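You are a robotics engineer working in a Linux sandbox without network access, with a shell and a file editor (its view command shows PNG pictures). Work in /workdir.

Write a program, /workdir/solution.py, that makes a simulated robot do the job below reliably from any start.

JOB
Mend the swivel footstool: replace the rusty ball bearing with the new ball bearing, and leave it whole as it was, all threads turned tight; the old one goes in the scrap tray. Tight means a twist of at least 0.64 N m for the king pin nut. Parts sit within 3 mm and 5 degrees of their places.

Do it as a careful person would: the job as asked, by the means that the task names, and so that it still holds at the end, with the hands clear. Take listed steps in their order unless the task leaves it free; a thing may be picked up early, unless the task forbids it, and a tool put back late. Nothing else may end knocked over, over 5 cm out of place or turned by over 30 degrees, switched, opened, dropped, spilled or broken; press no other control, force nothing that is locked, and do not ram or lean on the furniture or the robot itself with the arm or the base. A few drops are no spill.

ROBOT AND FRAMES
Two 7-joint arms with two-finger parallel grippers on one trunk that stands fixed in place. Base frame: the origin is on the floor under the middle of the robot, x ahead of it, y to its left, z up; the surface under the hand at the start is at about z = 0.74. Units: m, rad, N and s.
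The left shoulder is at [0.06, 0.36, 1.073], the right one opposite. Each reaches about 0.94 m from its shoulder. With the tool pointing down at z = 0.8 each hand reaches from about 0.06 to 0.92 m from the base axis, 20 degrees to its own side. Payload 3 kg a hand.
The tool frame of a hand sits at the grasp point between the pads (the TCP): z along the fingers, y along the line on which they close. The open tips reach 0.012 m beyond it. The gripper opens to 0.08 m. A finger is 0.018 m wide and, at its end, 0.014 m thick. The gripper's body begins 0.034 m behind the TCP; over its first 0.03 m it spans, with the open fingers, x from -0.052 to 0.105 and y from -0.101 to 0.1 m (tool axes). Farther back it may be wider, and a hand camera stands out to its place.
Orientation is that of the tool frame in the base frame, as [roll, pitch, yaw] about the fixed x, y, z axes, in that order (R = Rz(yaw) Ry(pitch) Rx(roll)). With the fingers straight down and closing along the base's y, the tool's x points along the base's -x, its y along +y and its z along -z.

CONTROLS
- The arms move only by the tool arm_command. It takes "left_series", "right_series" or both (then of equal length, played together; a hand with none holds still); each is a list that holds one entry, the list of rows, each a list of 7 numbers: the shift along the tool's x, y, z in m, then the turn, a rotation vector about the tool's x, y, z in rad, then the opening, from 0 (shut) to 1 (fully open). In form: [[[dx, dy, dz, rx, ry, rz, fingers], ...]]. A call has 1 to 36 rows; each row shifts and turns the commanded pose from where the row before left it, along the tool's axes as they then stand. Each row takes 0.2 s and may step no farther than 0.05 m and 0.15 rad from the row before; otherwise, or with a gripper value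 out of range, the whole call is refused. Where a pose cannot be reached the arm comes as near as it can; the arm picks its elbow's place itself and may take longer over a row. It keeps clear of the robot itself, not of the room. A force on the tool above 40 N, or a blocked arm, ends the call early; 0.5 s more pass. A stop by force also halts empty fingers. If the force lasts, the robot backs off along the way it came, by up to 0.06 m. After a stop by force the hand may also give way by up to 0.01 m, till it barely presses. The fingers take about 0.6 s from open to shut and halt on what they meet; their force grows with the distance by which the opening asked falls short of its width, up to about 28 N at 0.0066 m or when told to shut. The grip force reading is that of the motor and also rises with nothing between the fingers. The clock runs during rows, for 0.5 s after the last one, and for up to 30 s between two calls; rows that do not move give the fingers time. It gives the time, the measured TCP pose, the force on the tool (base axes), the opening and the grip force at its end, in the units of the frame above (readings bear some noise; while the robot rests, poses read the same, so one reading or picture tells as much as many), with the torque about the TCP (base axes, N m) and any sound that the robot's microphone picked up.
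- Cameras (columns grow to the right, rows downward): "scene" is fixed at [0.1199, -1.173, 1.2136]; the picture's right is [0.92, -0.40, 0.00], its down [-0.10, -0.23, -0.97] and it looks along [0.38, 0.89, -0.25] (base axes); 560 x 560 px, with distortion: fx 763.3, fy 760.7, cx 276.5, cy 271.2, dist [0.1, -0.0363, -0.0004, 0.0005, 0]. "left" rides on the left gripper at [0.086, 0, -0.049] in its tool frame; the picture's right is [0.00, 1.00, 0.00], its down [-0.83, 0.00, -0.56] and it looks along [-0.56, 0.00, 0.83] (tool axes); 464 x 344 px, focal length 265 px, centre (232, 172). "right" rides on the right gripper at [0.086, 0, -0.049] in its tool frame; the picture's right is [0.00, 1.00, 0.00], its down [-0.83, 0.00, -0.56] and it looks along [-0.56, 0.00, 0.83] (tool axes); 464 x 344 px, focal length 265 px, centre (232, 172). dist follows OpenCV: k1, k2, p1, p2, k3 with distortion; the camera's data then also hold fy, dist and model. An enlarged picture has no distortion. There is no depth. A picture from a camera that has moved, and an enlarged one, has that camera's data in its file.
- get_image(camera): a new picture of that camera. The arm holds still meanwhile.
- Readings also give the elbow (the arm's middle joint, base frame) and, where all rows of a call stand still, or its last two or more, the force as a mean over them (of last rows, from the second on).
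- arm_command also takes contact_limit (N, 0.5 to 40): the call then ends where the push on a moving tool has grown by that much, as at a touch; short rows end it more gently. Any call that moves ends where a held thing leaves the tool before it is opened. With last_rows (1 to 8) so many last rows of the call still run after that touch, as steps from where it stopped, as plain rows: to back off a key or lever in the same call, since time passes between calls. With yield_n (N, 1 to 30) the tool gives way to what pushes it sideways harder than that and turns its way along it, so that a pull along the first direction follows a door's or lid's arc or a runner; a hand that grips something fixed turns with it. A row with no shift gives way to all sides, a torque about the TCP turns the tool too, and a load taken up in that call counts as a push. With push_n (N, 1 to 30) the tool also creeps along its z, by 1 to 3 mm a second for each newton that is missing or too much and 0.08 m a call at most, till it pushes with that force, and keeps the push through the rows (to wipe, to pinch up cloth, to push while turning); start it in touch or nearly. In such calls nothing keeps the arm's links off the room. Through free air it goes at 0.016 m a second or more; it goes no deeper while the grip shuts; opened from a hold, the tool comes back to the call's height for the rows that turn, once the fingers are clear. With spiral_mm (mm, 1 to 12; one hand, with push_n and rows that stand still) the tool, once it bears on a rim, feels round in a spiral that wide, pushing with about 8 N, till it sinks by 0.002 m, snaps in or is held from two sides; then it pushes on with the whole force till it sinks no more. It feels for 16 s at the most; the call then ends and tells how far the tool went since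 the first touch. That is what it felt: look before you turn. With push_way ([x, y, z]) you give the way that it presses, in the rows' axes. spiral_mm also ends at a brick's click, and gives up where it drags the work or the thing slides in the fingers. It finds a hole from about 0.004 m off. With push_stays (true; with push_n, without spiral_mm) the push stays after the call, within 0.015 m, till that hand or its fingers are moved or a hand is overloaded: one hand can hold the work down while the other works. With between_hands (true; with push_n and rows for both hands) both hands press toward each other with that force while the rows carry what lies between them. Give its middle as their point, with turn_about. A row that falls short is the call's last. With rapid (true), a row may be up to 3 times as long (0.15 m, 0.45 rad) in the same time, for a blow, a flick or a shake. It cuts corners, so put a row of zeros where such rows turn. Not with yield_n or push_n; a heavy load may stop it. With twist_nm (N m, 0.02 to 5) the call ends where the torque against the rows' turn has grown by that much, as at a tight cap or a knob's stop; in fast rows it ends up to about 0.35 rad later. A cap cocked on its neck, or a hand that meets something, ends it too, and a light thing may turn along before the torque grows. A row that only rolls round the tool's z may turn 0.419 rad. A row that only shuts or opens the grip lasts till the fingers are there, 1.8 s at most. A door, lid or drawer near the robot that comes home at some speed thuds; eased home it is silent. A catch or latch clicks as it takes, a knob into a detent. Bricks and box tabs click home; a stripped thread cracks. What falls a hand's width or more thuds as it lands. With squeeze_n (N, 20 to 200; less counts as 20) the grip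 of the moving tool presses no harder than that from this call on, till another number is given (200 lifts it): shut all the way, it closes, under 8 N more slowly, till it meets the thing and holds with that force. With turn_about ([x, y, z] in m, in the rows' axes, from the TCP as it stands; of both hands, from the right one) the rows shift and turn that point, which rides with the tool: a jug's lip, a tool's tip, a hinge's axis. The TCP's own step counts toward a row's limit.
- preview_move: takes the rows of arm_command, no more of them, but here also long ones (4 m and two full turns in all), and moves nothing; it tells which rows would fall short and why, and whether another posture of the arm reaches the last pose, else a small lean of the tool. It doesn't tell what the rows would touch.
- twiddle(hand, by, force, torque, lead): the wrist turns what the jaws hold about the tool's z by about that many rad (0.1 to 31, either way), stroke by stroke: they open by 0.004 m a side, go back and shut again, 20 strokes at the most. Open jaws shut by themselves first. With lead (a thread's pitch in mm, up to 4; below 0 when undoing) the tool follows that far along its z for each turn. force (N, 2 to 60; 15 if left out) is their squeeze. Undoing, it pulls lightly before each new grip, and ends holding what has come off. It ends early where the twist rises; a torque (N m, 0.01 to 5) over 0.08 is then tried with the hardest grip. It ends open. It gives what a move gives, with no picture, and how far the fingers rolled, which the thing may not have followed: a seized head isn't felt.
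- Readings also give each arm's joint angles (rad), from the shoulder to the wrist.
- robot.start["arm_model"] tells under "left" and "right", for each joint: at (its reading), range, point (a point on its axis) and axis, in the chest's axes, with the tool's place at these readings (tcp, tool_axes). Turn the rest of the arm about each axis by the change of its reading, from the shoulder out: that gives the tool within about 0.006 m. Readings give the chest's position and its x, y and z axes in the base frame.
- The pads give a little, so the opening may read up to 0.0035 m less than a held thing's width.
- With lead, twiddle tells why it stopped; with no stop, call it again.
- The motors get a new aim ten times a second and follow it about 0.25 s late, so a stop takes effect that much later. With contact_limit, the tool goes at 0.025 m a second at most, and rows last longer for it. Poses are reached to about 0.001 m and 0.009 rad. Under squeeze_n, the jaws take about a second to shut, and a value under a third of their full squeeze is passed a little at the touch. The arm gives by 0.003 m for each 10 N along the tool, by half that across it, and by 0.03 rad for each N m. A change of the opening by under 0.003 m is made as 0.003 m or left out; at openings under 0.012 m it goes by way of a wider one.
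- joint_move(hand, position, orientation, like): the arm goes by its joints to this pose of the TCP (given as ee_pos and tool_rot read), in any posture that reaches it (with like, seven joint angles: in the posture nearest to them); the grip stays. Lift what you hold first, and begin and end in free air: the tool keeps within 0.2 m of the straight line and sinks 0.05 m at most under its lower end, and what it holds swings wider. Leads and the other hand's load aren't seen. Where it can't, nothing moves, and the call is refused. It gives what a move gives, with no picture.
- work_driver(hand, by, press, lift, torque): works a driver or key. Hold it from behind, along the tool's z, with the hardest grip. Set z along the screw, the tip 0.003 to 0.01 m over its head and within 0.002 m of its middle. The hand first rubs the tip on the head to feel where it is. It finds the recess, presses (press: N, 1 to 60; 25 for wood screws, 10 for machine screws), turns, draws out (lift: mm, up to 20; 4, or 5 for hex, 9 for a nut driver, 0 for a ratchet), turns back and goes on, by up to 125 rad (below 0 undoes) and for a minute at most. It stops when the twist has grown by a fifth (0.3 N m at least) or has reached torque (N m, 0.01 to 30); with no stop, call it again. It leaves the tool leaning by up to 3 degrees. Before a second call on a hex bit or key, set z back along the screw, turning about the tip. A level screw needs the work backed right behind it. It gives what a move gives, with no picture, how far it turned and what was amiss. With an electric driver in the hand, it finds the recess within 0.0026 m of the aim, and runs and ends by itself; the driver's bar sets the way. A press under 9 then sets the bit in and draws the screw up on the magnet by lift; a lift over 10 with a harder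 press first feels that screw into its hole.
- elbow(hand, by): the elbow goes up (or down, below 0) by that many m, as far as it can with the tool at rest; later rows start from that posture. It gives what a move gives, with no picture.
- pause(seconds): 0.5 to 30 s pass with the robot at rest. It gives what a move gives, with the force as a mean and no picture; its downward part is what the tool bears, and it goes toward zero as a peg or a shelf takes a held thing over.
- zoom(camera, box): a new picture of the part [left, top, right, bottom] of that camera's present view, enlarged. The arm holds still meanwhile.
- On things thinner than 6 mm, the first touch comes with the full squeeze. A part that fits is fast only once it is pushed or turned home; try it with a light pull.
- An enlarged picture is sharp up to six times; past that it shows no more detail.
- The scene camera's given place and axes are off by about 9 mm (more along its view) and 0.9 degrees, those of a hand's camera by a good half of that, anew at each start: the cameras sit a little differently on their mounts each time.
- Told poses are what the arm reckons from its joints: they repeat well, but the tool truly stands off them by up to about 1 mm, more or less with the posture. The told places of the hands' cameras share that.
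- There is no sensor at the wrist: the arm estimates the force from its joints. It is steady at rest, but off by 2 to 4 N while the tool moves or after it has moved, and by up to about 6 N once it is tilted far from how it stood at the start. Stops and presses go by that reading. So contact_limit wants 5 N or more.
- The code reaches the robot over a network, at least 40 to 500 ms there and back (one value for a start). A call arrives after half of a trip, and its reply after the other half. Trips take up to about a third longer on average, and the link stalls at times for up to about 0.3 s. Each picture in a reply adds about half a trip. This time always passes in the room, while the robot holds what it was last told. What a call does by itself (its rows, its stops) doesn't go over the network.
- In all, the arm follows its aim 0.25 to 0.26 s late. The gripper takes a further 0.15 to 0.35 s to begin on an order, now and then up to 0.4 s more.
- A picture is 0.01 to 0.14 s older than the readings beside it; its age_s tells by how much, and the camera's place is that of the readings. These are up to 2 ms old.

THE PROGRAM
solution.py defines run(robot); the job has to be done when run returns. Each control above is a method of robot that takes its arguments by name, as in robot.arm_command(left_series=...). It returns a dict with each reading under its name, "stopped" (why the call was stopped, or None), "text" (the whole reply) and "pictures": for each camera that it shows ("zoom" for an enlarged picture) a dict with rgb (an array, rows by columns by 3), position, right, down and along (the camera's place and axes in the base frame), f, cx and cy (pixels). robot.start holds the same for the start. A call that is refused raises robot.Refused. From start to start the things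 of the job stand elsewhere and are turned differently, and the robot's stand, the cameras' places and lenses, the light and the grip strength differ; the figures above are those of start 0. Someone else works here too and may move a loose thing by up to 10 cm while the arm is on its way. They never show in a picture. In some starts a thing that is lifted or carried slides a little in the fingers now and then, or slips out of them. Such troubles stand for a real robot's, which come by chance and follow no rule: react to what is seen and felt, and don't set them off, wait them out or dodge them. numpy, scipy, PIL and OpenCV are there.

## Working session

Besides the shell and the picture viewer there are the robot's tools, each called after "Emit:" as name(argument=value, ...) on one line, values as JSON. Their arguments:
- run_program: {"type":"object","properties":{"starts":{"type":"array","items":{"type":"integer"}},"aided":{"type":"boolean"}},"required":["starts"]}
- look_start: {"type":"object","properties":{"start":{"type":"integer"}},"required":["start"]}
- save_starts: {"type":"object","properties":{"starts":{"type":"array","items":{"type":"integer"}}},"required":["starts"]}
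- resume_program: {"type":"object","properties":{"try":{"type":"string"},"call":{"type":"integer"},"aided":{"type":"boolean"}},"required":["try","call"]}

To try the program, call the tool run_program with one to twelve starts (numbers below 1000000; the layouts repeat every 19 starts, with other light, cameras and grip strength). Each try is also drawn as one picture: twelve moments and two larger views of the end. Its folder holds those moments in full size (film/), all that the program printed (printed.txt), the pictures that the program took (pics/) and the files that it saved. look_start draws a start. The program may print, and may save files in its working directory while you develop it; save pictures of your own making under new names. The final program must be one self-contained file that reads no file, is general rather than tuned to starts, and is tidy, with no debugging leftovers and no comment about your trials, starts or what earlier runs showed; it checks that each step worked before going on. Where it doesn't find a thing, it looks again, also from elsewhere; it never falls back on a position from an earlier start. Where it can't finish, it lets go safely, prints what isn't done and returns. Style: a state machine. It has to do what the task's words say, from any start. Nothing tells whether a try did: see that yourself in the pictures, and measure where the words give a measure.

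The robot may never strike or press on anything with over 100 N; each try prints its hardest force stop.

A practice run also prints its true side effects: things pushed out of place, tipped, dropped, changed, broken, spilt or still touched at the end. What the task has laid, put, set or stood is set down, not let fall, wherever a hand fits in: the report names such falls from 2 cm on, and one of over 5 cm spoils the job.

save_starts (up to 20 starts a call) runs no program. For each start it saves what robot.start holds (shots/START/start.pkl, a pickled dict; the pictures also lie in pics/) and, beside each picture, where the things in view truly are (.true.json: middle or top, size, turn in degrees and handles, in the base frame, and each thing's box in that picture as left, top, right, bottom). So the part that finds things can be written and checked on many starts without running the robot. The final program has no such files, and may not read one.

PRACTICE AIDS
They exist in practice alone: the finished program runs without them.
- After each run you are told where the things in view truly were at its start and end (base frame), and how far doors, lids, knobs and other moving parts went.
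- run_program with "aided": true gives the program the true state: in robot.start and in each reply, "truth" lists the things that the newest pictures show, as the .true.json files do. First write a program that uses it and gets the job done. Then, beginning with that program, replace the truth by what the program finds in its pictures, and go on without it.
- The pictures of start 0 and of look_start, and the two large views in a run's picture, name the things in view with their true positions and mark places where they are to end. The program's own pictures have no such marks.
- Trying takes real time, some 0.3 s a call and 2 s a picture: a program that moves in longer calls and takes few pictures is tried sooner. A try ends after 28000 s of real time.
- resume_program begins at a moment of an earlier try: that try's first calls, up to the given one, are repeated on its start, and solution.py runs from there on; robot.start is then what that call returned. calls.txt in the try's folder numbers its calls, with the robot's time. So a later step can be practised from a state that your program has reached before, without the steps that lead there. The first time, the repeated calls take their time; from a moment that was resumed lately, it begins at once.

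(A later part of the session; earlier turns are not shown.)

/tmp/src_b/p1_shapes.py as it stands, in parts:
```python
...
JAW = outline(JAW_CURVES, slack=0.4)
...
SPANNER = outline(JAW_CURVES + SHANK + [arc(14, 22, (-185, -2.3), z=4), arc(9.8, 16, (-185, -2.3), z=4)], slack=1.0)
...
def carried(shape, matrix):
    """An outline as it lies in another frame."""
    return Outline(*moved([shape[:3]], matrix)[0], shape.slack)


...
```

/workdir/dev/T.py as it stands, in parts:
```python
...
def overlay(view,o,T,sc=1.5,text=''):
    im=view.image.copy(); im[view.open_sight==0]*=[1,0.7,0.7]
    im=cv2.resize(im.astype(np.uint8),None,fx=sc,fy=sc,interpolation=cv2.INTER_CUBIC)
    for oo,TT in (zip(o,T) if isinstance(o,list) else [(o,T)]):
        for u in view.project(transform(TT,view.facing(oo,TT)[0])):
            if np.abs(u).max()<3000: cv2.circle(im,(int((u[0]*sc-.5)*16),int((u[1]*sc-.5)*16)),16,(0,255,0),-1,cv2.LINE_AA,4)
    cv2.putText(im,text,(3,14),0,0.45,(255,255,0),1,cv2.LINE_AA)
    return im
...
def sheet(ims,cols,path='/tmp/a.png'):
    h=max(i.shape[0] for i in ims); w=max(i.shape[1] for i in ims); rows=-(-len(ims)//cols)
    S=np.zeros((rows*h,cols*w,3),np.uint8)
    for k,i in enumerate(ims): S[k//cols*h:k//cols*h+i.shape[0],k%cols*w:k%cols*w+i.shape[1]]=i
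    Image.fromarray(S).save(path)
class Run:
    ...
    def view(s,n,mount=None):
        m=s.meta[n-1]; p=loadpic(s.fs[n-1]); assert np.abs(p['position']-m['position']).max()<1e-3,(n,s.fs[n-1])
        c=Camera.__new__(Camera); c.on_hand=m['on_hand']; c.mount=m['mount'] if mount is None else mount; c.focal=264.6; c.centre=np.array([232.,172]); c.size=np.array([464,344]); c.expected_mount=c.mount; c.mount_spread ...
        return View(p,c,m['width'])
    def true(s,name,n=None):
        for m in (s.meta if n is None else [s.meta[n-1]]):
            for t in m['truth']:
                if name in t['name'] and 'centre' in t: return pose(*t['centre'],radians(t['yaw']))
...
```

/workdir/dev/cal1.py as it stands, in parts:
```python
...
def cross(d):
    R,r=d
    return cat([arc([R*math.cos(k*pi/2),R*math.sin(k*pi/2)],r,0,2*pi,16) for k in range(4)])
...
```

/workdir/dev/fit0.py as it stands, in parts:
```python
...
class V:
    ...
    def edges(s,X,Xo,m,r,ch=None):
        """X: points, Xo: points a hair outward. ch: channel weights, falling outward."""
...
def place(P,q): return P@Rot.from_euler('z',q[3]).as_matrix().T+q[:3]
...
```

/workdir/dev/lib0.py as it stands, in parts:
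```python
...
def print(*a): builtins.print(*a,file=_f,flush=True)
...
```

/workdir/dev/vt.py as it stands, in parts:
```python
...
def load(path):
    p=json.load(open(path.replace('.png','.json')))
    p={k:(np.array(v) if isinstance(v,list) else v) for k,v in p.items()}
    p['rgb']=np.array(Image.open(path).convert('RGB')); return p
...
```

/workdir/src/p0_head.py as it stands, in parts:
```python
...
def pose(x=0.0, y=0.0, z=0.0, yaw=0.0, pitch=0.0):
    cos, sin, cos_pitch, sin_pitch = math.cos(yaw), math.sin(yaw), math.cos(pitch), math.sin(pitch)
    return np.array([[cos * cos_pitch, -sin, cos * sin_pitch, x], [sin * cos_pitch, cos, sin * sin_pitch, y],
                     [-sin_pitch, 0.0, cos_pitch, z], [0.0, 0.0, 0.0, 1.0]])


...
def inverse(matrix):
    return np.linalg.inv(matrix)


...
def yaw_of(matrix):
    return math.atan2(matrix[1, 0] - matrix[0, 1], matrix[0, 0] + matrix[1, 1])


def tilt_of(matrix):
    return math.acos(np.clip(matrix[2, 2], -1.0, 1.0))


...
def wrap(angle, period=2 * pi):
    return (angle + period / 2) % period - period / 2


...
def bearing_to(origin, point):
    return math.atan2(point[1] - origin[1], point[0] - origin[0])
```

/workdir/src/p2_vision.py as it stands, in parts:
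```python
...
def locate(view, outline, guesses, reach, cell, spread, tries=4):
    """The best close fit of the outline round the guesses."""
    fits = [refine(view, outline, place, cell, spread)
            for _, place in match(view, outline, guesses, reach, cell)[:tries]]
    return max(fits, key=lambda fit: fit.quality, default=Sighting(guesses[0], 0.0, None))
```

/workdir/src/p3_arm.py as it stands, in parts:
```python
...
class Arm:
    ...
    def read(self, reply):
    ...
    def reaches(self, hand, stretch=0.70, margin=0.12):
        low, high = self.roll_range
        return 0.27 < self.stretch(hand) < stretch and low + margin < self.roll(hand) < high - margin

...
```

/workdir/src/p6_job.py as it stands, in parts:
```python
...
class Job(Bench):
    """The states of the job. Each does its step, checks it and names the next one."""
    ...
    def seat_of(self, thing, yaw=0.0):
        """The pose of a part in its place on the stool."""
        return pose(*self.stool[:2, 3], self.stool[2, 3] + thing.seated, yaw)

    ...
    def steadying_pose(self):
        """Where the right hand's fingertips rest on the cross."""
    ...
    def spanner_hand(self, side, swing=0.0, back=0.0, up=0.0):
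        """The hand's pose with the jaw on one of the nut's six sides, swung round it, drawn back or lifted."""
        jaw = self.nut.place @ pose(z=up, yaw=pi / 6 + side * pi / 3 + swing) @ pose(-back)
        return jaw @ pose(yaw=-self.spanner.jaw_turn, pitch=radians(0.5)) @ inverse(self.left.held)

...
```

```bash
cd /workdir && sed -n 371,720p src/p6_job.py; cat dev/dbg.py; cat resume.sh
```

```text
        spanner = self.spanner
        return spanner.place is not None and (spanner.home is None or (
            distance(spanner.place, spanner.home) < 0.025
            and abs(wrap(yaw_of(spanner.place) - yaw_of(spanner.home))) < radians(12)))

    def return_spanner(self):
        """Lays the spanner back where it was taken from."""
        spanner = self.spanner
        if self.is_returned():
            return self.fit_seat
        home = pose(*spanner.home[:2, 3], TABLE + spanner.height, yaw_of(spanner.home))
        arm, place = self.carrier(spanner, [home])
        self.fetch(arm, spanner, [place])
        self.set_down(arm, place)
        return self.return_spanner

    def fit_seat(self):
        """Lowers the seat's pegs into the cross."""
        arm, seat = self.left, self.seat
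        if self.is_seated(seat):
            return self.swivel_seat
        if seat.on_stool:
            self.fetch(arm, seat)
        if arm.load:
            self.put_aside(arm)
        self.nut_height(0.0)
        self.sight_base()
        self.sight_cross()
        yaw = self.seat_yaw() + wrap(yaw_of(self.cross.place) - self.seat_yaw(), pi / 2)
        place = pose(*self.cross.place[:2, 3], self.seat_of(seat)[2, 3], yaw)
        self.fetch(arm, seat, [place, self.seat_of(seat, self.seat_yaw())])
        self.use(arm, raised(place @ inverse(arm.held), 0.04))
        self.check_grip(arm)
        self.lower_into_place(place, 0.012)
        seat.place, seat.on_stool = level(arm.pose @ arm.held), True
        return self.swivel_seat

    def swivel_seat(self):
        """Swivels the seat back to how it stood, lets go and looks whether it sits."""
        arm, seat = self.left, self.seat
        if not arm.load and not self.is_seated(seat):
            return self.fit_seat
        if not arm.load and abs(wrap(yaw_of(seat.place) - self.seat_yaw())) < radians(2.5):
            return self.finish
        self.swivel(self.seat_yaw())
        self.release(arm)
        self.confirm(arm, seat)
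        return self.swivel_seat

    def finish(self):
        """Lays down whatever is still in hand, takes the hands clear and tells how the job stands."""
        with suppress(*self.mishaps):
            self.leave_stool()
        for arm, step in product(self.arms, (self.let_go, self.park)):
            with suppress(*self.mishaps):
                step(arm)
        steps = {"the rusty bearing is not in the tray": self.is_scrapped(),
                 "the new bearing is not in the stool": self.new.on_stool,
                 "the nut is not tightened": self.nut_tight,
                 "the spanner is not back in its place": self.is_returned(),
                 "the seat is not back on": self.nut_tight and self.is_seated(self.seat)}
        undone = [text for text, done in steps.items() if not done]
        print("Not done: " + "; ".join(undone) + "." if undone else "The footstool is mended.")
        log("FINISH", undone)  #dbg
        return None

    # ---- the spanner

    def steadying_pose(self):
        """Where the right hand's fingertips rest on the cross."""
        arm, cross = self.right, self.cross.place
        toward = bearing_to(cross[:3, 3], arm.shoulder)
        way = toward + wrap(yaw_of(cross) - toward, pi / 2)
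        point = transform(pose(*cross[:3, 3], way), (PRESS_RADIUS, 0, 0.015))
        hands = [self.over(arm, point, 0.0) @ pose(pitch=-radians(lean)) for lean in (38, 45, 52)]
        return next((hand for hand in hands if arm.stretch(hand) < 0.69), hands[-1])

    def spanner_hand(self, side, swing=0.0, back=0.0, up=0.0):
        """The hand's pose with the jaw on one of the nut's six sides, swung round it, drawn back or lifted."""
        jaw = self.nut.place @ pose(z=up, yaw=pi / 6 + side * pi / 3 + swing) @ pose(-back)
        return jaw @ pose(yaw=-self.spanner.jaw_turn, pitch=radians(0.5)) @ inverse(self.left.held)

    def plan_stroke(self, swing):
        """The side of the nut to work from, and how much of the swing the arms allow from there.

        A stroke is best when it is long enough, and pushes the stool along the steadied arm of the cross.
        Only where there is no such stroke is the arm taken to the very end of its reach.
        """
        arm, nut = self.left, self.nut.place[:3, 3]
        steadied = bearing_to(nut, self.steadying_pose()[:3, 3])
        hardest = radians(10 if swing > 0 else 28)

        def handle(side, angle):
            return wrap(bearing_to(nut, self.spanner_hand(side, angle)[:3, 3]) - steadied - pi)

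        def possible(side, angle, stretch, margin):
            hands = [self.spanner_hand(side, angle, back) for back in (0.0, 0.008 if angle else 0.024)]
            return -radians(52) < handle(side, angle) < radians(85) and all(
                arm.reaches(hand, stretch, margin) and arm.roll(hand) > arm.roll_range[0] for hand in hands)

        for least, *limits in ((radians(25), 0.71, 0.06), (radians(5), 0.716, -0.2)):
            strokes = []
            for side in range(6):
                *_, end = 0.0, *takewhile(lambda angle: possible(side, angle, *limits), np.linspace(0, swing, 26))
                if abs(end) > least:
                    peak = handle(side, np.clip(end, -hardest, hardest))
                    strokes.append((min(abs(end), radians(20)), abs(peak), side, end))
            log("strokes", [(round(math.degrees(handle(s[2], 0))), round(math.degrees(s[3]))) for s in sorted(strokes, reverse=True)], "failed", self.failed_strokes)  #dbg
            if strokes:
                return sorted(strokes, reverse=True)[self.failed_strokes % len(strokes)][2:]
        raise Stuck("the spanner cannot be brought to the nut")

    def sight_nut(self, side):
        """Looks at the nut past the spanner in hand, from near where the jaw will go on."""
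        arm, hand = self.left, self.spanner_hand(side, up=0.03)
        self.use(arm, min((hand @ pose(-0.03, aside) for aside in (-0.032, 0.032)), key=arm.stretch))
        self.sight_axis(self.nut, self.nut.place[2, 3] - self.stool[2, 3], LYING)

    def ready_spanner(self, swing):
        """Brings the spanner over the nut; gives the side to work from and the swing that it allows."""
        arm, spanner = self.left, self.spanner
        if arm.load is None:
            self.sight_cross()
        self.fetch(arm, spanner)
        _checkpoint(self)  #dbg
        arm.go(raised(arm.aim, max(0.0, self.safe_height(arm) - arm.aim[2, 3])))
        if not self.check_grip(arm) or tilt_of(arm.held) > radians(10):
            spanner.balance(arm.held[2, 0])
            self.put_aside(arm)
            raise Setback("the spanner sits badly in the fingers")
        self.sight_nut(self.plan_stroke(swing)[0])
        return self.plan_stroke(swing)

    def seat_jaw(self, side):
        """Slides the jaw onto the nut, weaving a little so that its tips find the flats."""
        arm = self.left
        self.travel(arm, self.spanner_hand(side, 0, 0.024, 0.015))
        self.check_grip(arm)
        arm.settle(self.spanner_hand(side, 0, 0.024, 0.004), 0.001)
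        arm.settle(self.spanner_hand(side, 0, 0.022), 0.0005)
        ahead = (self.spanner_hand(side) - self.spanner_hand(side, 0, 1.0))[:3, 3]
        across = np.cross([0, 0, 1], ahead)

        def missing():
            return (self.spanner_hand(side) - arm.pose)[:3, 3] @ ahead

        for sway in (0.0012, 0.002, 0.0025):
            start, rest = arm.aim, missing() - 0.011
            arm.play([pose(*(ahead * rest * k / 20 + across * sway * math.sin(k * pi / 2))) @ start
                      for k in range(1, 21)], contact_limit=10.0)
            log("weave %.1f" % (1000 * missing()), arm.force)  #dbg
            if missing() < 0.0135:
                break
            arm.settle(self.spanner_hand(side, 0, 0.021), 0.0005)
        for _ in range(2):
            if missing() > 0.0015:
                arm.feel(ahead * (missing() - 0.0003), 8.0)
        log("jaw in %.1f" % (1000 * missing()), arm.force)  #dbg

    def sight_jaw(self):
        """Where the spanner's jaw is, by a look at how it sits in the fingers."""
        arm = self.left
        held = self.sight_load(arm)
        if held is None:
            raise Setback("the spanner's jaw is not to be seen")
        return arm.pose @ held @ pose(yaw=self.spanner.jaw_turn)

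    def is_round_nut(self, jaw):
        """Tells whether the nut is well inside a jaw at this pose, and square with it."""
        jaw = inverse(self.nut.place) @ jaw
        log("jaw offset", 1000 * jaw[:3, 3], "turn %.1f" % math.degrees(wrap(yaw_of(jaw) - pi / 6, pi / 3)))  #dbg
        return (np.linalg.norm(jaw[:2, 3]) < 0.004 and abs(jaw[2, 3]) < 0.005
                and abs(wrap(yaw_of(jaw) - pi / 6, pi / 3)) < radians(10))

    def draw_jaw(self):
        arm = self.left
        jaw = level(arm.pose @ arm.held) @ pose(yaw=self.spanner.jaw_turn)
        arm.go(pose(*(-0.008 * jaw[:3, 0])) @ raised(arm.aim, 0.002), 0.003)
        arm.go(raised(arm.aim, 0.03), 0.005)

    def steady_stool(self, swing):
        """Presses on the cross with the right hand, down and against the push that the spanner will give."""
        arm, hand = self.right, self.steadying_pose()
        arm.opening = 0.005
        self.travel(arm, pose(*(-0.08 * level(hand)[:3, 0])) @ raised(hand, 0.07))
        arm.go(raised(hand, 0.008))
        for _ in range(2):
            touched = arm.feel_to(hand[2, 3] - 0.014)
            if arm.pose[2, 3] < hand[2, 3] + 0.003:
                break
        log("steady", touched, fmt(arm.pose), fmt(hand), arm.stretch(hand))  #dbg
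        if not touched:
            raise Setback("the right hand missed the cross")
        axis = self.nut.place[:3, 3]
        outward = pose(yaw=bearing_to(axis, hand[:3, 3]))[:3, 0]
        push = pose(yaw=bearing_to(axis, self.left.pose[:3, 3]) + math.copysign(pi / 2, swing) + swing / 4)[:3, 0]
        wanted = np.r_[arm.force[:2], PRESS] + 9.0 * (push @ outward) * outward
        for _ in range(3):
            lack = wanted - arm.force
            arm.go(pose(*(-(lack @ outward) * outward / 3000 - [0, 0, lack[2] / 1700])) @ arm.aim, 0.002)
            log("press", arm.force, wanted, fmt(arm.pose), fmt(arm.aim))  #dbg

    def leave_stool(self):
        arm = self.right
        if (self.stool is not None and not arm.load and distance(arm.pose, self.stool) < 0.12
                and arm.pose[2, 3] > PIN_TOP - 0.02 and tilt_of(arm.pose) > radians(30)):
            arm.go(raised(arm.pose, 0.01), 0.004)
            arm.go(pose(*(-0.15 * level(arm.aim)[:3, 0])) @ raised(arm.aim, 0.07))

    def swing_spanner(self, swing, limit):
        """Swings the spanner round the nut and eases off again; gives the angle and the twist at the stroke's end.

        The stroke ends early where the twist reaches the limit, or the shank prises the fingers apart.
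        """
        arm, axis = self.left, pose(*self.nut.place[:3, 3])
        start, way = arm.aim, np.sign(swing)
        arm.play([start] * 2)
        force, torque, width = arm.force, arm.torque, arm.width
        twists, angle = [0.0], 0.0
        widths = []  #dbg
        while angle < abs(swing) and np.mean(twists[-2:]) < limit and arm.width < width + 0.003:
            angle = min(abs(swing), angle + (0.03 if twists[-1] > limit - 0.4 else 0.06))
            if arm.play([axis @ pose(yaw=way * angle) @ inverse(axis) @ start]):
                raise Setback("the spanner's stroke was stopped")
            moment = arm.torque - torque + np.cross(arm.pose[:3, 3] - axis[:3, 3], arm.force - force)
            twists.append(-way * moment[2])
            widths.append(1000 * (arm.width - width))  #dbg
        log("twists", np.array(twists), "to %.1f°" % math.degrees(angle), "right", self.right.force, "widths", np.array(widths))  #dbg
        eased = axis @ pose(yaw=-way * 0.025 * max(twists[-1], 0.5)) @ inverse(axis) @ arm.pose
        arm.go(eased @ pose(yaw=-way * (arm.width - width) / self.spanner.width), 0.003)
        log("eased", arm.width, arm.force - force, arm.torque - torque)  #dbg
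        return angle, np.mean(twists[-2:])

    def work_spanner(self, swing, limit):
        """One stroke of the spanner on the steadied stool; gives its angle and the twist at its end."""
        side, allowed = self.ready_spanner(swing)
        self.failed_strokes += 1
        try:
            self.seat_jaw(side)
            if not self.is_round_nut(self.sight_jaw()):
                raise Setback("the jaw did not go onto the nut")
            self.steady_stool(swing)
            angle, twist = self.swing_spanner(allowed, limit)
            jaw = self.sight_jaw()
        finally:
            self.leave_stool()
            if self.left.load:
                self.draw_jaw()
        if swing < 0:
            self.sight_nut(side)
            if not self.is_round_nut(jaw):
                raise Setback("the jaw came off the nut")
        if angle >= abs(allowed):
            self.failed_strokes = 0
        return angle, twist

    # ---- the nut between the fingers

    def twiddle(self, turn, **options):
        arm = self.left
        reply = self.robot.twiddle(hand=arm.side, by=turn, lead=math.copysign(PITCH * 1000, turn), force=20, **options)
        arm.take_reply(reply)
        arm.aim, arm.opening = arm.pose, arm.width
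        log("twiddle", turn, fmt(arm.pose), arm.width, arm.squeeze, reply["stopped"], reply.get("fingers rolled"), reply.get("strokes"))  #dbg
        return reply["stopped"]

    def nut_height(self, expected):
        """Measures how far the nut stands over its seat on the king pin."""
        arm, nut = self.left, self.nut
        arm.opening = nut.width + 0.012
        self.use(arm, self.over_pin(0.045))
        return self.sight_axis(nut, expected, LYING, np.arange(-0.004, 0.0041, 0.002))[2, 3] - self.stool[2, 3]

    def fingers_round_nut(self, deeper):
        """Lowers the open fingers round the nut, deeper if there is room; gives its height over its seat."""
        arm, nut = self.left, self.nut
        height = self.nut_height(nut.place[2, 3] - self.stool[2, 3])
        plan = self.plan_grip(arm, nut)
        if not plan:
            raise Stuck("the nut is out of reach")
        self.lower_fingers(arm, nut, raised(arm.gripping(*plan), -np.clip(height, 0.0, deeper)), 0.013)
        return height

    # ---- states: when things go wrong

    def recover(self):
        """Takes empty hands clear and finds what has gone missing."""
        self.leave_stool()
        for arm in self.arms:
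            if not arm.load and arm.pose[2, 3] < 0.93:
                arm.set_fingers(max(arm.opening, arm.width + 0.012))
                arm.go(raised(arm.aim, 0.03), 0.008)
        for thing in self.things:
            missing = thing.place is None and thing.last_seen is not None and not self.holder(thing)
            if missing and not self.lies_on_stool(thing):
                self.search(thing)
                if thing.on_stool and self.stool is not None:
                    self.follow_stool(thing.place)
        return self.tidy

    def lies_on_stool(self, thing):
        """Looks whether a part that went missing over the stool has come to rest on the king pin."""
        if self.stool is None or thing.seated is None or distance(thing.last_seen, self.stool) > 0.05:
            return False
        arm = self.left
        if not arm.load:
            arm.opening = arm.FULL_OPENING
        self.use(arm, self.over_pin(thing.seated + thing.standoff + 0.04))
        found = self.sight(arm, thing, self.seat_of(thing), 0.006, None, ROUGHLY, None, (0.0, 0.004, 0.008, 0.012))
        if (found and distance(found.place, self.stool) < 0.004 and tilt_of(found.place) < radians(3)
                and found.place[2, 3] > self.seat_of(thing)[2, 3] - 0.003):
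            thing.place, thing.on_stool = level(found.place), True
        return thing.place is not None

    def tidy(self):
        """Takes up a fallen thing that leans on or lies over another; then goes back to the interrupted state."""
        thing = next((thing for thing in self.lying() if thing.grips and self.is_askew(thing)
                      and not (thing is self.rusty and self.is_scrapped())), None)
        if thing is None:
            return self.interrupted
        for arm in self.arms:
            if arm.load:
                self.put_aside(arm)
        self.pick_up(self.left, thing)
        for arm in self.arms:
            if arm.load:
                self.put_aside(arm, self.left)
        return self.recover

    def skip_step(self):
        """The state after a step that is left undone: the next one if the stool can be made whole without it."""
        for thing in self.things:
            thing.last_seen = None
        return {self.scrap_bearing: self.stack_pin,
                self.return_spanner: self.fit_seat}.get(self.interrupted, self.finish)

    def let_go(self, arm):
        """Lays down the thing in hand: on a free spot if that can be done, and else where it is."""
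        if arm.load and not arm.load.on_stool:
            with suppress(Stuck, *self.mishaps):
                self.put_aside(arm)
        if arm.load:
            arm.feel_to(TABLE + TIPS + TIP_GAP)
            self.release(arm)


def run(robot):
    Job(robot).run()
np.set_printoptions(precision=2, suppress=True, linewidth=200)
import pickle as _pk, time as _tm
class _D:
    def __init__(s): s.reply={}; s.n=0; s.truth=[]; s.f=open('log.txt','w'); s.meta=[]; s.t0=_tm.time()
    def picture(s,reply,arm):
        s.n+=1; s.truth=reply.get('truth',[])
        p=[v for v in reply['pictures'].values()][0]
        s.meta.append(dict(n=s.n,side=arm.side,width=arm.width,mount=arm.camera.mount.copy(),on_hand=arm.camera.on_hand,position=np.array(p['position']),f=p['f'],truth=s.truth))
        _pk.dump(s.meta,open('meta.pkl','wb'))
    def true(s,name):
        return ' '.join('TRUE(%s %s° tilt %s)'%(' '.join('%.0f'%(1000*c) for c in t['centre']),t['yaw'],t['tilt']) for t in s.truth if t['name']==_NAMES.get(name) and 'centre' in t)
_NAMES={'seat':'round wooden seat','nut':'king pin nut','cross':'seat cross','ring':'bearing ring','rusty bearing':'rusty ball bearing','new bearing':'new ball bearing','spanner':'spanner','tray':'scrap tray','base':'footstool base','king pin':'footstool base'}
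DBG=_D()
def log(*a): print('%6.1f p%d'%(DBG.reply.get('time',0),DBG.n),*a,file=DBG.f,flush=True)
def fmt(T): return 'None' if T is None else '(%.1f %.1f %.1f|%.1f° t%.1f)'%(*(T[:3,3]*1000),math.degrees(yaw_of(T)),math.degrees(tilt_of(T)))
import faulthandler as _fh, traceback as _tb, resource as _rs
_fh.enable(DBG.f)
RESUME=None; STOP_AT=None; CALL0=0
_STATIC={'name','shape','height','cell','period','footprint','grips','width','standoff','seated','detail','robot','team','lookouts','things','arms','sweep','roll_sense','tumbles','mishaps'}
class _Proxy:
    def __init__(s,r): s._r=r; s.n=CALL0; s.start=r.start; s.Refused=r.Refused
    def __getattr__(s,k):
        f=getattr(s._r,k)
        def g(**kw):
            s.n+=1
            return f(**kw)
        return g
def _objs(job): return {**{'T'+t.name:t for t in job.things+[job.base]},**{'A'+a.side:a for a in job.arms},**{'C'+a.side:a.camera for a in job.arms},'table':job.table,'job':job}
def _state(job,state,stop=True):
    DBG.state=state
    log('STATE',state.__name__,'call',job.robot.n,'real %.0f'%(_tm.time()-DBG.t0),'rss %d'%(_rs.getrusage(0).ru_maxrss/1000))
    objs=_objs(job); it=job.interrupted; job.interrupted=it and it.__name__; ids={id(o):k for k,o in objs.items()}
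    class P(_pk.Pickler):
        def persistent_id(s,o): return ids.get(id(o))
    data={k:{a:(tuple(v) if isinstance(v,Outline) else v) for a,v in o.__dict__.items() if (a not in _STATIC or (a=='width' and k[0]=='A') or (k=='Tspanner' and a in('shape','detail','grips'))) and not (k=='table' and a=='points')} for k,o in objs.items()}
    with open('state_%d.pkl'%job.robot.n,'wb') as f: P(f).dump((state.__name__,data))
    job.interrupted=it
    if stop and state.__name__==STOP_AT: raise _Done()
class _Done(Exception): pass
def _resume(job,state):
    DBG.job=job
    if not RESUME: return state
    objs=_objs(job)
    class U(_pk.Unpickler):
        def persistent_load(s,k): return objs[k]
    name,data=U(open(RESUME,'rb')).load()
    for k,d in data.items(): objs[k].__dict__.update(d)
    job.spanner.shape,job.spanner.detail=Outline(*job.spanner.shape),Outline(*job.spanner.detail)
    job.interrupted=job.interrupted and getattr(job,job.interrupted)
    for a in job.arms: a.read(DBG.now)
    return getattr(job,name)
_run=run
def run(robot):
    robot=_Proxy(robot); DBG.now=robot.start
    if RESUME: robot.start=_pk.load(open(RESUME.rsplit('/',1)[0]+'/start.pkl','rb'))
    _pk.dump({k:v for k,v in robot.start.items()},open('start.pkl','wb'))
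    try: _run(robot)
    except _Done: pass
    except BaseException:
        log(_tb.format_exc()); raise
    log('END real %.0f'%(_tm.time()-DBG.t0))
def _checkpoint(job): _state(job,DBG.state,False)
#!/bin/bash
# ./resume.sh run call [stop_state] [extra]
cd /workdir
d=$(ls -d /workdir/runs/$1*); echo "RESUME='$d/state_$2.pkl'; CALL0=$2; STOP_AT='$3'" > /tmp/res.py
[ -n "$4" ] && cat $4 >> /tmp/res.py
./build.sh /tmp/res.py
```

```bash
cd /workdir && cat dev/ed.py dev/T.py dev/win.py; for r in runs/035_*; do echo $r; grep -E "twists|strokes|jaw offset|eased" $r/log.txt | cut -c1-330; done
```

```text
def sub(f,a,b):
    f='/workdir/src/'+{'0':'p0_head.py','1':'p1_shapes.py','2':'p2_vision.py','3':'p3_arm.py','4':'p4_table.py','5':'p5_bench.py','6':'p6_job.py'}[str(f)]
    s=open(f).read(); assert s.count(a)==1,(f,s.count(a),a); open(f,'w').write(s.replace(a,b))
import sys,glob,json,time,pickle,os
import numpy as np
from PIL import Image
np.set_printoptions(precision=3,suppress=True,linewidth=200)
exec(''.join(open(f).read() for f in sorted(glob.glob('/workdir/src/p[0-9]*.py'))))
def loadpic(path):
    p=json.load(open(path.replace('.png','.json')))
    p={k:(np.array(v) if isinstance(v,list) else v) for k,v in p.items()}
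    p['rgb']=np.array(Image.open(path).convert('RGB')); return p
def mkcam(start,hand='left',mount=None):
    s=pickle.load(open(f'/workdir/shots/{start}/start.pkl','rb'))
    H=np.eye(4); H[:3,:3]=Rotation.from_euler('xyz',s[hand+'_tool_rot']).as_matrix()@np.diag([-1,1,-1]); H[:3,3]=s[hand+'_ee_pos']
    c=Camera(s['pictures'][hand],H)
    if mount is not None: c.mount=np.array(mount)
    return c
def fmt(T): 
    return '(%.1f %.1f %.1f | %.1f° tilt %.1f)'%(*(T[:3,3]*1000),math.degrees(yaw_of(T)),math.degrees(tilt_of(T)))
def overlay(view,o,T,sc=1.5,text=''):
    im=view.image.copy(); im[view.open_sight==0]*=[1,0.7,0.7]
    im=cv2.resize(im.astype(np.uint8),None,fx=sc,fy=sc,interpolation=cv2.INTER_CUBIC)
    for oo,TT in (zip(o,T) if isinstance(o,list) else [(o,T)]):
        for u in view.project(transform(TT,view.facing(oo,TT)[0])):
            if np.abs(u).max()<3000: cv2.circle(im,(int((u[0]*sc-.5)*16),int((u[1]*sc-.5)*16)),16,(0,255,0),-1,cv2.LINE_AA,4)
    cv2.putText(im,text,(3,14),0,0.45,(255,255,0),1,cv2.LINE_AA)
    return im
def rectify(view,T,x0,x1,y0,y1,res,grid=0.01):
    x,y=np.meshgrid(np.arange(x0,x1,res),np.arange(y1,y0,-res))
    im=view.sample(view.project(transform(T,np.dstack([x,y,0*x])))).astype(np.uint8)
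    if grid:
        for gx in np.arange(math.ceil(x0/grid),x1/grid):
            for gy in np.arange(math.ceil(y0/grid),y1/grid):
                cv2.circle(im,(int(round((gx*grid-x0)/res)),int(round((y1-gy*grid)/res))),1,(255,0,255) if gx and gy else (0,255,0),-1)
    return im
def sheet(ims,cols,path='/tmp/a.png'):
    h=max(i.shape[0] for i in ims); w=max(i.shape[1] for i in ims); rows=-(-len(ims)//cols)
    S=np.zeros((rows*h,cols*w,3),np.uint8)
    for k,i in enumerate(ims): S[k//cols*h:k//cols*h+i.shape[0],k%cols*w:k%cols*w+i.shape[1]]=i
    Image.fromarray(S).save(path)
class Run:
    def __init__(s,name):
        s.d=name if os.path.isdir(name) else glob.glob(f'/workdir/runs/{name}*')[0]
        s.meta=pickle.load(open(glob.glob(s.d+'/**/meta.pkl',recursive=True)[0],'rb'))
        fs=[f for f in sorted(glob.glob(s.d+'/pics/*.png'),key=lambda f:int(os.path.basename(f).split('_')[0])) if not os.path.basename(f).startswith('000_')]
        s.fs=fs[-len(s.meta):]
    def view(s,n,mount=None):
        m=s.meta[n-1]; p=loadpic(s.fs[n-1]); assert np.abs(p['position']-m['position']).max()<1e-3,(n,s.fs[n-1])
        c=Camera.__new__(Camera); c.on_hand=m['on_hand']; c.mount=m['mount'] if mount is None else mount; c.focal=264.6; c.centre=np.array([232.,172]); c.size=np.array([464,344]); c.expected_mount=c.mount; c.mount_spread=np.array([0.001]*3+[0.004]*3)
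        return View(p,c,m['width'])
    def true(s,name,n=None):
        for m in (s.meta if n is None else [s.meta[n-1]]):
            for t in m['truth']:
                if name in t['name'] and 'centre' in t: return pose(*t['centre'],radians(t['yaw']))
def pics(run,ns,cols=4,sc=0.8):
    r=Run(run); ims=[]
    for n in ns:
        im=cv2.resize(np.array(Image.open(r.fs[n-1]).convert('RGB')),None,fx=sc,fy=sc,interpolation=cv2.INTER_AREA); cv2.putText(im,str(n),(3,16),0,0.55,(255,255,0),1,cv2.LINE_AA); ims.append(im)
    sheet(ims,cols)
exec(open('/workdir/dev/T.py').read())
class R: pass
def job(n):
    r=R(); r.start=pickle.load(open(f'/workdir/shots/{n}/start.pkl','rb')); j=Job(r)
    tr=json.load(open(glob.glob(f'/workdir/shots/{n}/**/*scene.true.json',recursive=True)[0]))
    tr=tr if isinstance(tr,list) else tr['things']
    s=[t for t in tr if t['name']=='round wooden seat'][0]
    j.stool=pose(*s['centre'][:2],0.8846); j.seat_yaw=radians(s['yaw'])
    j.cross.place=j.seat_of(j.cross,j.working_yaw()); j.nut.place=j.seat_of(j.nut,0)
    return j
class D:
    def __getattr__(s,k): return lambda *a:None
DBG=D(); log=lambda *a:None
if __name__=='__main__':
  for n in range(19):
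    j=job(n); nut=j.nut.place[:3,3]; st=bearing_to(nut,j.steadying_pose()[:3,3]); out=[]
    for L,stretch,margin in ((0.066,0.71,0.06),(0.082,0.71,0.06),(0.082,0.716,-0.22)):
        j.left.held=inverse(pose(-L,-0.0023,0.007,pi)); ok=[]
        for a in range(0,360):
            h=j.spanner_hand(0,radians(a)); hd=math.degrees(wrap(bearing_to(nut,h[:3,3])-st-pi))
            if -100<hd<110 and all(j.left.reaches(j.spanner_hand(0,radians(a),b),stretch,margin) for b in (0,0.024)): ok.append(round(hd))
        ok=np.sort(ok); segs=np.split(ok,np.where(np.diff(ok)>2)[0]+1)
        out.append(' '.join('%d..%d'%(s[0],s[-1]) for s in segs if len(s)))
    print(n,nut[:2],'steadied %.0f'%math.degrees(st),' | '.join('%-22s'%o for o in out))
runs/035_start2
 247.6 p64 strokes [(20, 45)] failed 0
 253.0 p66 strokes [(20, 45)] failed 0
 267.9 p70 jaw offset [ 0.66  0.93 -0.25] turn 0.0
 298.9 p70 twists [0.   0.87 1.34 1.25 1.43 1.15 0.79 0.68 0.43 0.44 0.2  0.17 0.16 0.15 0.15] to 45.0° right [-3.4 -7.9 30.6] widths [0. 0. 0. 0. 0. 0. 0. 0. 0. 0. 0. 0. 0. 0.]
 299.9 p70 eased 0.017 [-0.8 -0.1  1.1] [ 0.08  0.02 -0.06]
1044.6 p127 strokes [(36, -36)] failed 0
1049.6 p129 strokes [(37, -36)] failed 0
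1065.6 p133 jaw offset [ 1.05  1.21 -0.17] turn 0.5
1090.5 p133 twists [0.   0.18 0.54 0.91 0.96 1.04 1.29 1.03 1.27 1.44] to 20.6° right [ 1.8  2.9 30.9] widths [0.  0.  0.  0.  0.  0.4 0.4 0.4 0.4]
1092.7 p133 eased 0.017 [-3.6  0.7  0. ] [-0.07 -0.01 -0.35]
1110.2 p137 jaw offset [ 1.18  1.   -0.03] turn -1.9
runs/035_start20
 226.2 p59 strokes [(30, 32), (-30, 45)] failed 0
 232.5 p61 strokes [(30, 32), (-30, 45)] failed 0
 254.5 p65 jaw offset [1.05 1.15 0.11] turn -0.1
 284.5 p65 twists [0.   0.8  1.46 1.49 1.39 1.11 0.65 0.74 0.47 0.25 0.19] to 32.4° right [-3.3 -7.3 32.3] widths [0.  0.1 0.1 0.1 0.1 0.  0.  0.  0.  0. ]
 285.7 p65 eased 0.0171 [ 1.5 -1.2  0.4] [0.1  0.13 0.14]
1044.5 p125 strokes [(29, -50)] failed 0
1049.5 p127 strokes [(29, -50)] failed 0
1069.2 p131 jaw offset [ 0.68  1.11 -0.07] turn -0.0
1092.3 p131 twists [0.   0.12 0.48 0.78 1.04 1.18 1.22] to 17.2° right [ 1.4  0.5 32. ] widths [0.  0.  0.1 0.1 0.1 0.1]
1093.6 p131 eased 0.0171 [1.3 0.6 1.1] [-0.03 -0.09  0.2 ]
1111.7 p135 jaw offset [-0.4   1.11  0.3 ] turn -3.3
runs/035_start27
 200.4 p63 strokes [(-15, 45)] failed 0
 206.5 p65 strokes [(-15, 45)] failed 0
 223.1 p68 jaw offset [1.02 0.98 0.12] turn 0.1
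 246.9 p68 twists [0.   0.49 0.91 0.91 1.13 1.14 0.96 0.98 1.11 1.12] to 30.9° right [ 0.2  1.2 30.3] widths [0.  0.2 0.7 1.3 1.5 2.1 2.3 2.8 3.2]
 248.2 p68 eased 0.0175 [-4.9 -0.4  1.2] [ 0.08 -0.23 -0.31]
 256.5 p72 strokes [(-14, 45)] failed 1
 300.6 p128 strokes [(1, 45)] failed 1
 304.6 p130 strokes [(2, 45)] failed 1
 321.4 p134 jaw offset [1.18 1.43 0.49] turn 0.1
 349.8 p134 twists [0.   0.57 0.85 0.92 1.03 0.82 0.52 0.15 0.31 0.42 0.14 0.36 0.5  0.2  0.25] to 45.0° right [ 2.8 -3.5 31.5] widths [0.  0.2 0.2 0.  0.  0.  0.  0.  0.  0.  0.  0.  0.  0. ]
 350.7 p134 eased 0.0175 [ 0.4 -0.8  1.7] [0.06 0.13 0.02]
1067.3 p197 strokes [(18, -50)] failed 0
1071.1 p199 strokes [(17, -50)] failed 0
1084.1 p203 jaw offset [-0.18  1.99 -0.18] turn 0.5
1105.0 p203 twists [0.   0.05 0.61 0.82 0.88 0.85 0.88 1.32 1.27] to 18.9° right [ 0.1  2.8 31.4] widths [0.  0.  0.2 0.2 0.2 0.4 0.4 0.4]
1106.3 p203 eased 0.0175 [ 0.2  1.5 -2.1] [-0.06 -0.04  0.01]
runs/035_start29
 174.3 p66 strokes [(24, 45), (-36, 45)] failed 0
 179.8 p68 strokes [(23, 45), (-37, 45)] failed 0
 205.1 p72 jaw offset [-0.57  2.82  0.89] turn -0.4
 236.6 p72 twists [0.   0.51 1.33 1.56 1.38 1.33 1.02 0.7  0.59 0.45 0.38 0.28 0.13 0.31 0.44] to 45.0° right [-1.3 -3.4 31.1] widths [0.  0.2 0.2 0.5 0.5 0.2 0.2 0.2 0.2 0.2 0.2 0.2 0.2 0.2]
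 237.7 p72 eased 0.0174 [ 0.   0.2 -1.8] [-0.14 -0.01 -0.16]
 990.7 p141 strokes [(33, -50)] failed 0
 997.1 p143 strokes [(32, -50)] failed 0
1026.3 p147 jaw offset [-0.81  2.96  0.75] turn -0.0
1055.8 p147 twists [0.   0.52 0.68 0.9  0.88 1.12 1.14 1.07 1.22 1.17 1.22 1.36] to 24.1° right [ 0.4  0.9 31.6] widths [0.  0.  0.  0.  0.  0.  0.  0.  0.  0.  0.3]
1057.3 p147 eased 0.0174 [ 0.8 -1.  -0.9] [ 0.09 -0.03 -0.06]
1075.3 p151 jaw offset [-0.2   2.67  0.93] turn -2.3
```

```bash
cd /workdir && cat > dev/win.py <<'EOF'
exec(open('/workdir/dev/T.py').read())
class R:
    Refused=RuntimeError
    def pause(s,**k): return s.start
    def get_image(s,**k): return s.start
def job(n):
    r=R(); r.start=pickle.load(open(f'/workdir/shots/{n}/start.pkl','rb')); j=Job(r)
    tr=json.load(open(glob.glob(f'/workdir/shots/{n}/**/*scene.true.json',recursive=True)[0]))
    tr=tr if isinstance(tr,list) else tr['things']
    s=[t for t in tr if t['name']=='round wooden seat'][0]
    j.stool=pose(*s['centre'][:2],0.8846); j.base.place=pose(*s['centre'][:2],0.77,radians(s['yaw']))
    j.cross.place=j.seat_of(j.cross,bearing_to(j.stool[:3,3],j.right.shoulder)); j.nut.place=j.seat_of(j.nut,0)
    return j
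class D:
    def __getattr__(s,k): return lambda *a:None
DBG=D(); log=lambda *a:None
if __name__=='__main__':
  for n in range(19):
    j=job(n); nut=j.nut.place[:3,3]; st=bearing_to(nut,j.steadying_pose()[:3,3]); out=[]
    for L,stretch,margin,backs in ((0.082,0.71,0.06,(0,0.008)),(0.082,0.71,0.06,(0,0.022)),(0.082,0.71,-0.15,(0,0.022)),(0.082,0.716,-0.22,(0,0.022))):
        j.left.held=inverse(pose(-L,-0.0023,0.007,pi)); ok=[]
        for a in range(0,360):
            h=j.spanner_hand(0,radians(a)); hd=math.degrees(wrap(bearing_to(nut,h[:3,3])-st-pi))
            if -100<hd<110 and all(j.left.reaches(j.spanner_hand(0,radians(a),b),stretch,margin) for b in backs): ok.append(round(hd))
        ok=np.sort(ok); segs=np.split(ok,np.where(np.diff(ok)>2)[0]+1)
        out.append(' '.join('%d..%d'%(s[0],s[-1]) for s in segs if len(s)))
    print(n,nut[:2],'steadied %.0f'%math.degrees(st),'R %.3f'%j.right.stretch(j.steadying_pose()),' | '.join('%-20s'%o for o in out))
EOF
python3 dev/win.py
```

```text
0 [0.582 0.161] steadied -135 R 0.467 -99..59 95..110      | -99..59 95..110      | -99..70 85..110      | -99..73 81..110     
1 [0.572 0.247] steadied -130 R 0.523 -99..63 98..110      | -99..63 99..110      | -99..74 89..110      | -99..77 85..110     
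2 [0.785 0.167] steadied -144 R 0.624 9..72 109..110       | 13..72 109..110      | 13..83 98..110       | 9..87 95..110       
3 [0.606 0.281] steadied -130 R 0.570 -100..66 102..109    | -100..66 103..109    | -100..77 93..109     | -100..81 89..109    
4 [0.677 0.19 ] steadied -138 R 0.555 -99..66 103..110     | -99..66 103..110     | -99..77 93..110      | -99..81 89..110     
5 [0.77  0.299] steadied -137 R 0.687 -99..-65 -32..75     | -99..-87 -15..75     | -99..-87 -15..86 102..110 | -99..-79 -22..90 98..110
6 [0.579 0.332] steadied -127 R 0.593 -100..68 104..109    | -100..68 104..109    | -100..79 94..109     | -100..83 91..109    
7 [0.585 0.172] steadied -135 R 0.476 -100..59 95..109     | -100..59 95..109     | -100..70 85..109     | -100..74 82..109    
8 [0.589 0.23 ] steadied -132 R 0.521 -100..62 98..109     | -100..62 98..109     | -100..73 88..109     | -100..77 85..109    
9 [0.682 0.331] steadied -132 R 0.657 -99..73 109..110     | -99..73 110..110     | -99..84 99..110      | -99..88 96..110     
10 [0.641 0.352] steadied -129 R 0.646 -99..72 109..110     | -99..72 109..110     | -99..84 99..110      | -99..87 95..110     
11 [0.684 0.239] steadied -136 R 0.593 -99..69 105..110     | -99..69 105..110     | -99..80 95..110      | -99..84 92..110     
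12 [0.683 0.345] steadied -131 R 0.668 -100..73             | -100..73             | -100..85 100..109    | -100..88 96..109    
13 [0.584 0.256] steadied -130 R 0.537 -99..64 99..110      | -99..64 100..110     | -99..75 90..110      | -99..78 86..110     
14 [0.684 0.153] steadied -141 R 0.536 -100..65 102..109    | -100..65 102..109    | -100..76 91..109     | -100..80 88..109    
15 [0.797 0.282] steadied -139 R 0.692 5..76                | 10..76               | 10..87 102..110      | 6..91 99..110       
16 [0.634 0.318] steadied -130 R 0.616 -99..70 106..110     | -99..70 106..110     | -99..81 96..110      | -99..85 93..110     
17 [0.719 0.366] steadied -132 R 0.694 -99..76              | -99..76              | -99..87 102..110     | -99..91 99..110     
18 [0.799 0.236] steadied -141 R 0.677 11..74               | 14..74               | 14..85 101..110      | 10..89 97..110      
```

```bash
cd /workdir && grep -hE "grip spanner" runs/035_start29/log.txt runs/035_start2/log.txt runs/035_start20/log.txt | cut -c1-150
```

```text
 174.3 p66 grip spanner (-84.7 -1.1 -4.6|179.9° t1.6) q0.62 slide [-2.  -0.4 -0. ] 1.4° w 0.0172 TRUE(578 14 927 -117.0° tilt 1)
 183.9 p70 grip spanner (-84.5 -1.4 -5.1|179.8° t1.3) q0.62 slide [ 0.1 -0.3 -0. ] -0.3° w 0.0172 TRUE(667 466 898 -106.0° tilt 2)
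 205.1 p72 grip spanner (-84.7 -1.3 -4.1|179.7° t1.9) q0.62 slide [-0.1 -0.   0. ] 0.7° w 0.0172 TRUE(666 443 882 -106.0° tilt 2)
 237.7 p74 grip spanner (-84.7 -1.0 -4.0|179.8° t2.1) q0.61 slide [-0.1  0.4 -0. ] 0.8° w 0.0174 TRUE(596 435 882 -63.0° tilt 2)
 260.4 p76 grip spanner (-84.6 -1.4 -3.6|180.0° t2.3) q0.57 slide [-0.   0.2 -0. ] 1.0° w 0.0172 TRUE(419 357 785 121.0° tilt 1)
 990.7 p141 grip spanner (-81.8 -2.0 -5.4|-179.8° t1.6) q0.77 slide [ 0.  -0.7 -0. ] 1.6° w 0.0174 TRUE(416 356 927 122.0° tilt 1)
1001.2 p145 grip spanner (-81.7 -2.0 -5.4|-179.5° t1.7) q0.82 slide [ 0.1  0.4 -0. ] 0.0° w 0.0174 TRUE(645 469 898 -97.0° tilt 3)
1026.3 p147 grip spanner (-81.5 -1.9 -4.0|-179.7° t2.6) q0.88 slide [ 0.3 -0.  -0. ] 1.0° w 0.0174 TRUE(648 445 883 -97.0° tilt 2)
1057.3 p149 grip spanner (-81.6 -2.6 -3.5|179.9° t3.0) q0.82 slide [ 0.2 -1.3 -0. ] 1.3° w 0.0174 TRUE(679 436 882 -117.0° tilt 1)
1082.7 p153 grip spanner (-81.8 -2.1 -3.6|179.8° t2.9) q0.82 slide [ 0.  -1.1 -0. ] 1.2° w 0.0174 TRUE(580 16 784 -117.0° tilt 1)
 209.3 p58 grip spanner (-81.5 -3.3 -11.3|-179.9° t4.1) q0.97 slide [ 0.4 -1.1  0. ] -4.0° w 0.017 TRUE(468 10 779 -137.0° tilt 1)
 247.6 p64 grip spanner (-82.2 -3.6 -4.9|-179.7° t2.2) q0.97 slide [ 0.5 -0.4 -0.2] 2.0° w 0.017 TRUE(467 10 927 -136.0° tilt 1)
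 257.1 p68 grip spanner (-82.2 -3.7 -5.1|179.8° t2.0) q0.95 slide [-0.  -0.8  0. ] -0.1° w 0.017 TRUE(844 265 899 -125.0° tilt 3)
 267.9 p70 grip spanner (-82.1 -3.8 -4.7|179.5° t2.3) q0.89 slide [ 0.2 -0.5  0. ] 0.3° w 0.017 TRUE(836 245 884 -124.0° tilt 3)
 299.9 p72 grip spanner (-82.1 -3.9 -4.2|179.4° t2.6) q0.98 slide [ 0.2 -0.8  0. ] 0.6° w 0.017 TRUE(767 258 885 -79.0° tilt 3)
 318.4 p73 grip spanner (-82.1 -4.0 -4.2|-179.7° t2.7) q0.95 slide [ 0.1  0.4 -0. ] 0.7° w 0.017 TRUE(500 532 785 -158.0° tilt 2)
1044.6 p127 grip spanner (-81.8 -3.3 -5.2|179.8° t1.7) q0.90 slide [ 0.3 -0.7  0. ] 1.6° w 0.017 TRUE(499 532 927 -158.0° tilt 1)
1053.7 p131 grip spanner (-82.0 -3.6 -4.9|-179.9° t1.9) q0.97 slide [-0.2  0.1  0. ] 0.2° w 0.017 TRUE(809 277 899 -107.0° tilt 3)
1065.6 p133 grip spanner (-81.9 -4.2 -4.5|-179.7° t2.2) q0.91 slide [ 0.1 -0.4 -0. ] 0.3° w 0.017 TRUE(808 255 883 -107.0° tilt 3)
1092.7 p135 grip spanner (-82.0 -4.2 -4.4|179.7° t2.2) q0.96 slide [-0.  -1.1 -0. ] 0.3° w 0.017 TRUE(833 244 884 -124.0° tilt 2)
1117.4 p138 grip spanner (-83.4 -3.9 -6.0|179.9° t1.1) q0.97 slide [-1.5 -0.5  0.1] -0.8° w 0.017 TRUE(469 2 782 169.0° tilt 2)
1154.6 p141 grip spanner (-81.6 -3.0 -6.8|179.7° t0.4) q0.95 slide [ 0.5 -1.7  0. ] 0.3° w 0.017 TRUE(557 -199 785 -75.0° tilt 1)
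 194.5 p54 grip spanner (-82.6 -2.8 -5.8|179.9° t1.2) q0.91 slide [-0.1 -1.  -0. ] 1.0° w 0.0171 TRUE(466 -2 785 133.0° tilt 1)
 226.2 p59 grip spanner (-83.5 -3.6 -5.5|-179.7° t1.5) q0.88 slide [-0.9 -0.1  0. ] 1.5° w 0.0171 TRUE(465 -2 927 134.0° tilt 1)
 237.1 p63 grip spanner (-83.7 -3.8 -5.3|179.9° t1.6) q0.94 slide [-0.1 -0.7  0. ] 0.1° w 0.0171 TRUE(587 360 898 -101.0° tilt 3)
 254.5 p65 grip spanner (-83.6 -4.3 -4.5|179.5° t2.1) q0.90 slide [ 0.2 -1.   0. ] 0.5° w 0.0171 TRUE(588 338 883 -100.0° tilt 2)
 285.7 p67 grip spanner (-83.5 -4.0 -4.5|179.6° t2.2) q0.93 slide [ 0.3 -0.6 -0. ] 0.6° w 0.0171 TRUE(537 333 884 -68.0° tilt 2)
 306.4 p68 grip spanner (-83.4 -4.1 -4.9|179.8° t1.8) q0.89 slide [ 0.4 -0.4  0. ] 0.2° w 0.0171 TRUE(769 485 785 -169.0° tilt 2)
1044.5 p125 grip spanner (-82.3 -3.7 -5.6|179.3° t1.0) q0.90 slide [ 0.5 -0.8  0. ] 1.1° w 0.0171 TRUE(769 486 927 -169.0° tilt 1)
1054.1 p129 grip spanner (-82.6 -3.7 -5.1|178.9° t1.3) q0.98 slide [-0.2 -0.5  0. ] 0.3° w 0.0171 TRUE(588 360 899 -102.0° tilt 2)
1069.2 p131 grip spanner (-82.5 -3.9 -4.7|178.7° t1.6) q0.93 slide [ 0.1 -0.6  0. ] 0.3° w 0.0171 TRUE(589 338 884 -102.0° tilt 3)
1093.6 p133 grip spanner (-82.3 -4.5 -4.5|178.5° t1.7) q0.88 slide [ 0.3 -1.4 -0. ] 0.4° w 0.0171 TRUE(610 331 884 -115.0° tilt 3)
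1119.8 p137 grip spanner (-82.4 -4.4 -4.3|179.2° t1.9) q0.89 slide [ 0.2 -0.3 -0. ] 0.5° w 0.0171 TRUE(467 -2 785 139.0° tilt 2)
1161.9 p141 grip spanner (-81.8 -2.6 -6.5|-179.9° t0.6) q0.93 slide [ 0.5 -0.9  0. ] 1.0° w 0.0171 TRUE(588 -32 784 -85.0° tilt 1)
```

```bash
cd /workdir && cat > /tmp/t1.py <<'EOF'
exec(open('/workdir/dev/T.py').read())
ims=[]
for name,n,held in (('035_start29',72,pose(-0.0847,-0.0013,-0.0041,radians(179.7),radians(1.9))),('035_start2',70,pose(-0.0821,-0.0038,-0.0047,radians(179.5),radians(2.3)))):
    r=Run('/workdir/runs/'+name); v=r.view(n)
    for pitch in (1,-1):
        h=pose(*held[:3,3],yaw_of(held),pitch*tilt_of(held))
        f=locate(v,carried(JAW,h),[v.hand],0.003,0.0007,[0.005,0.001,0.0001,0.01,0.1,0.03])
        print(name,pitch,f.quality,len(f.edges.points),len(JAW.points))
    h=pose(*held[:3,3],yaw_of(held),-tilt_of(held))
    f=locate(v,carried(JAW,h),[v.hand],0.003,0.0007,[0.005,0.001,0.0001,0.01,0.1,0.03])
    ims.append(overlay(v,carried(SPANNER,h),f.place,1.5))
sheet(ims,2)
EOF
python3 /tmp/t1.py
```

```text
035_start29 1 0.6 24 80
035_start29 -1 0.6 24 80
035_start2 1 0.96742386 71 80
035_start2 -1 0.9257794 72 80
```

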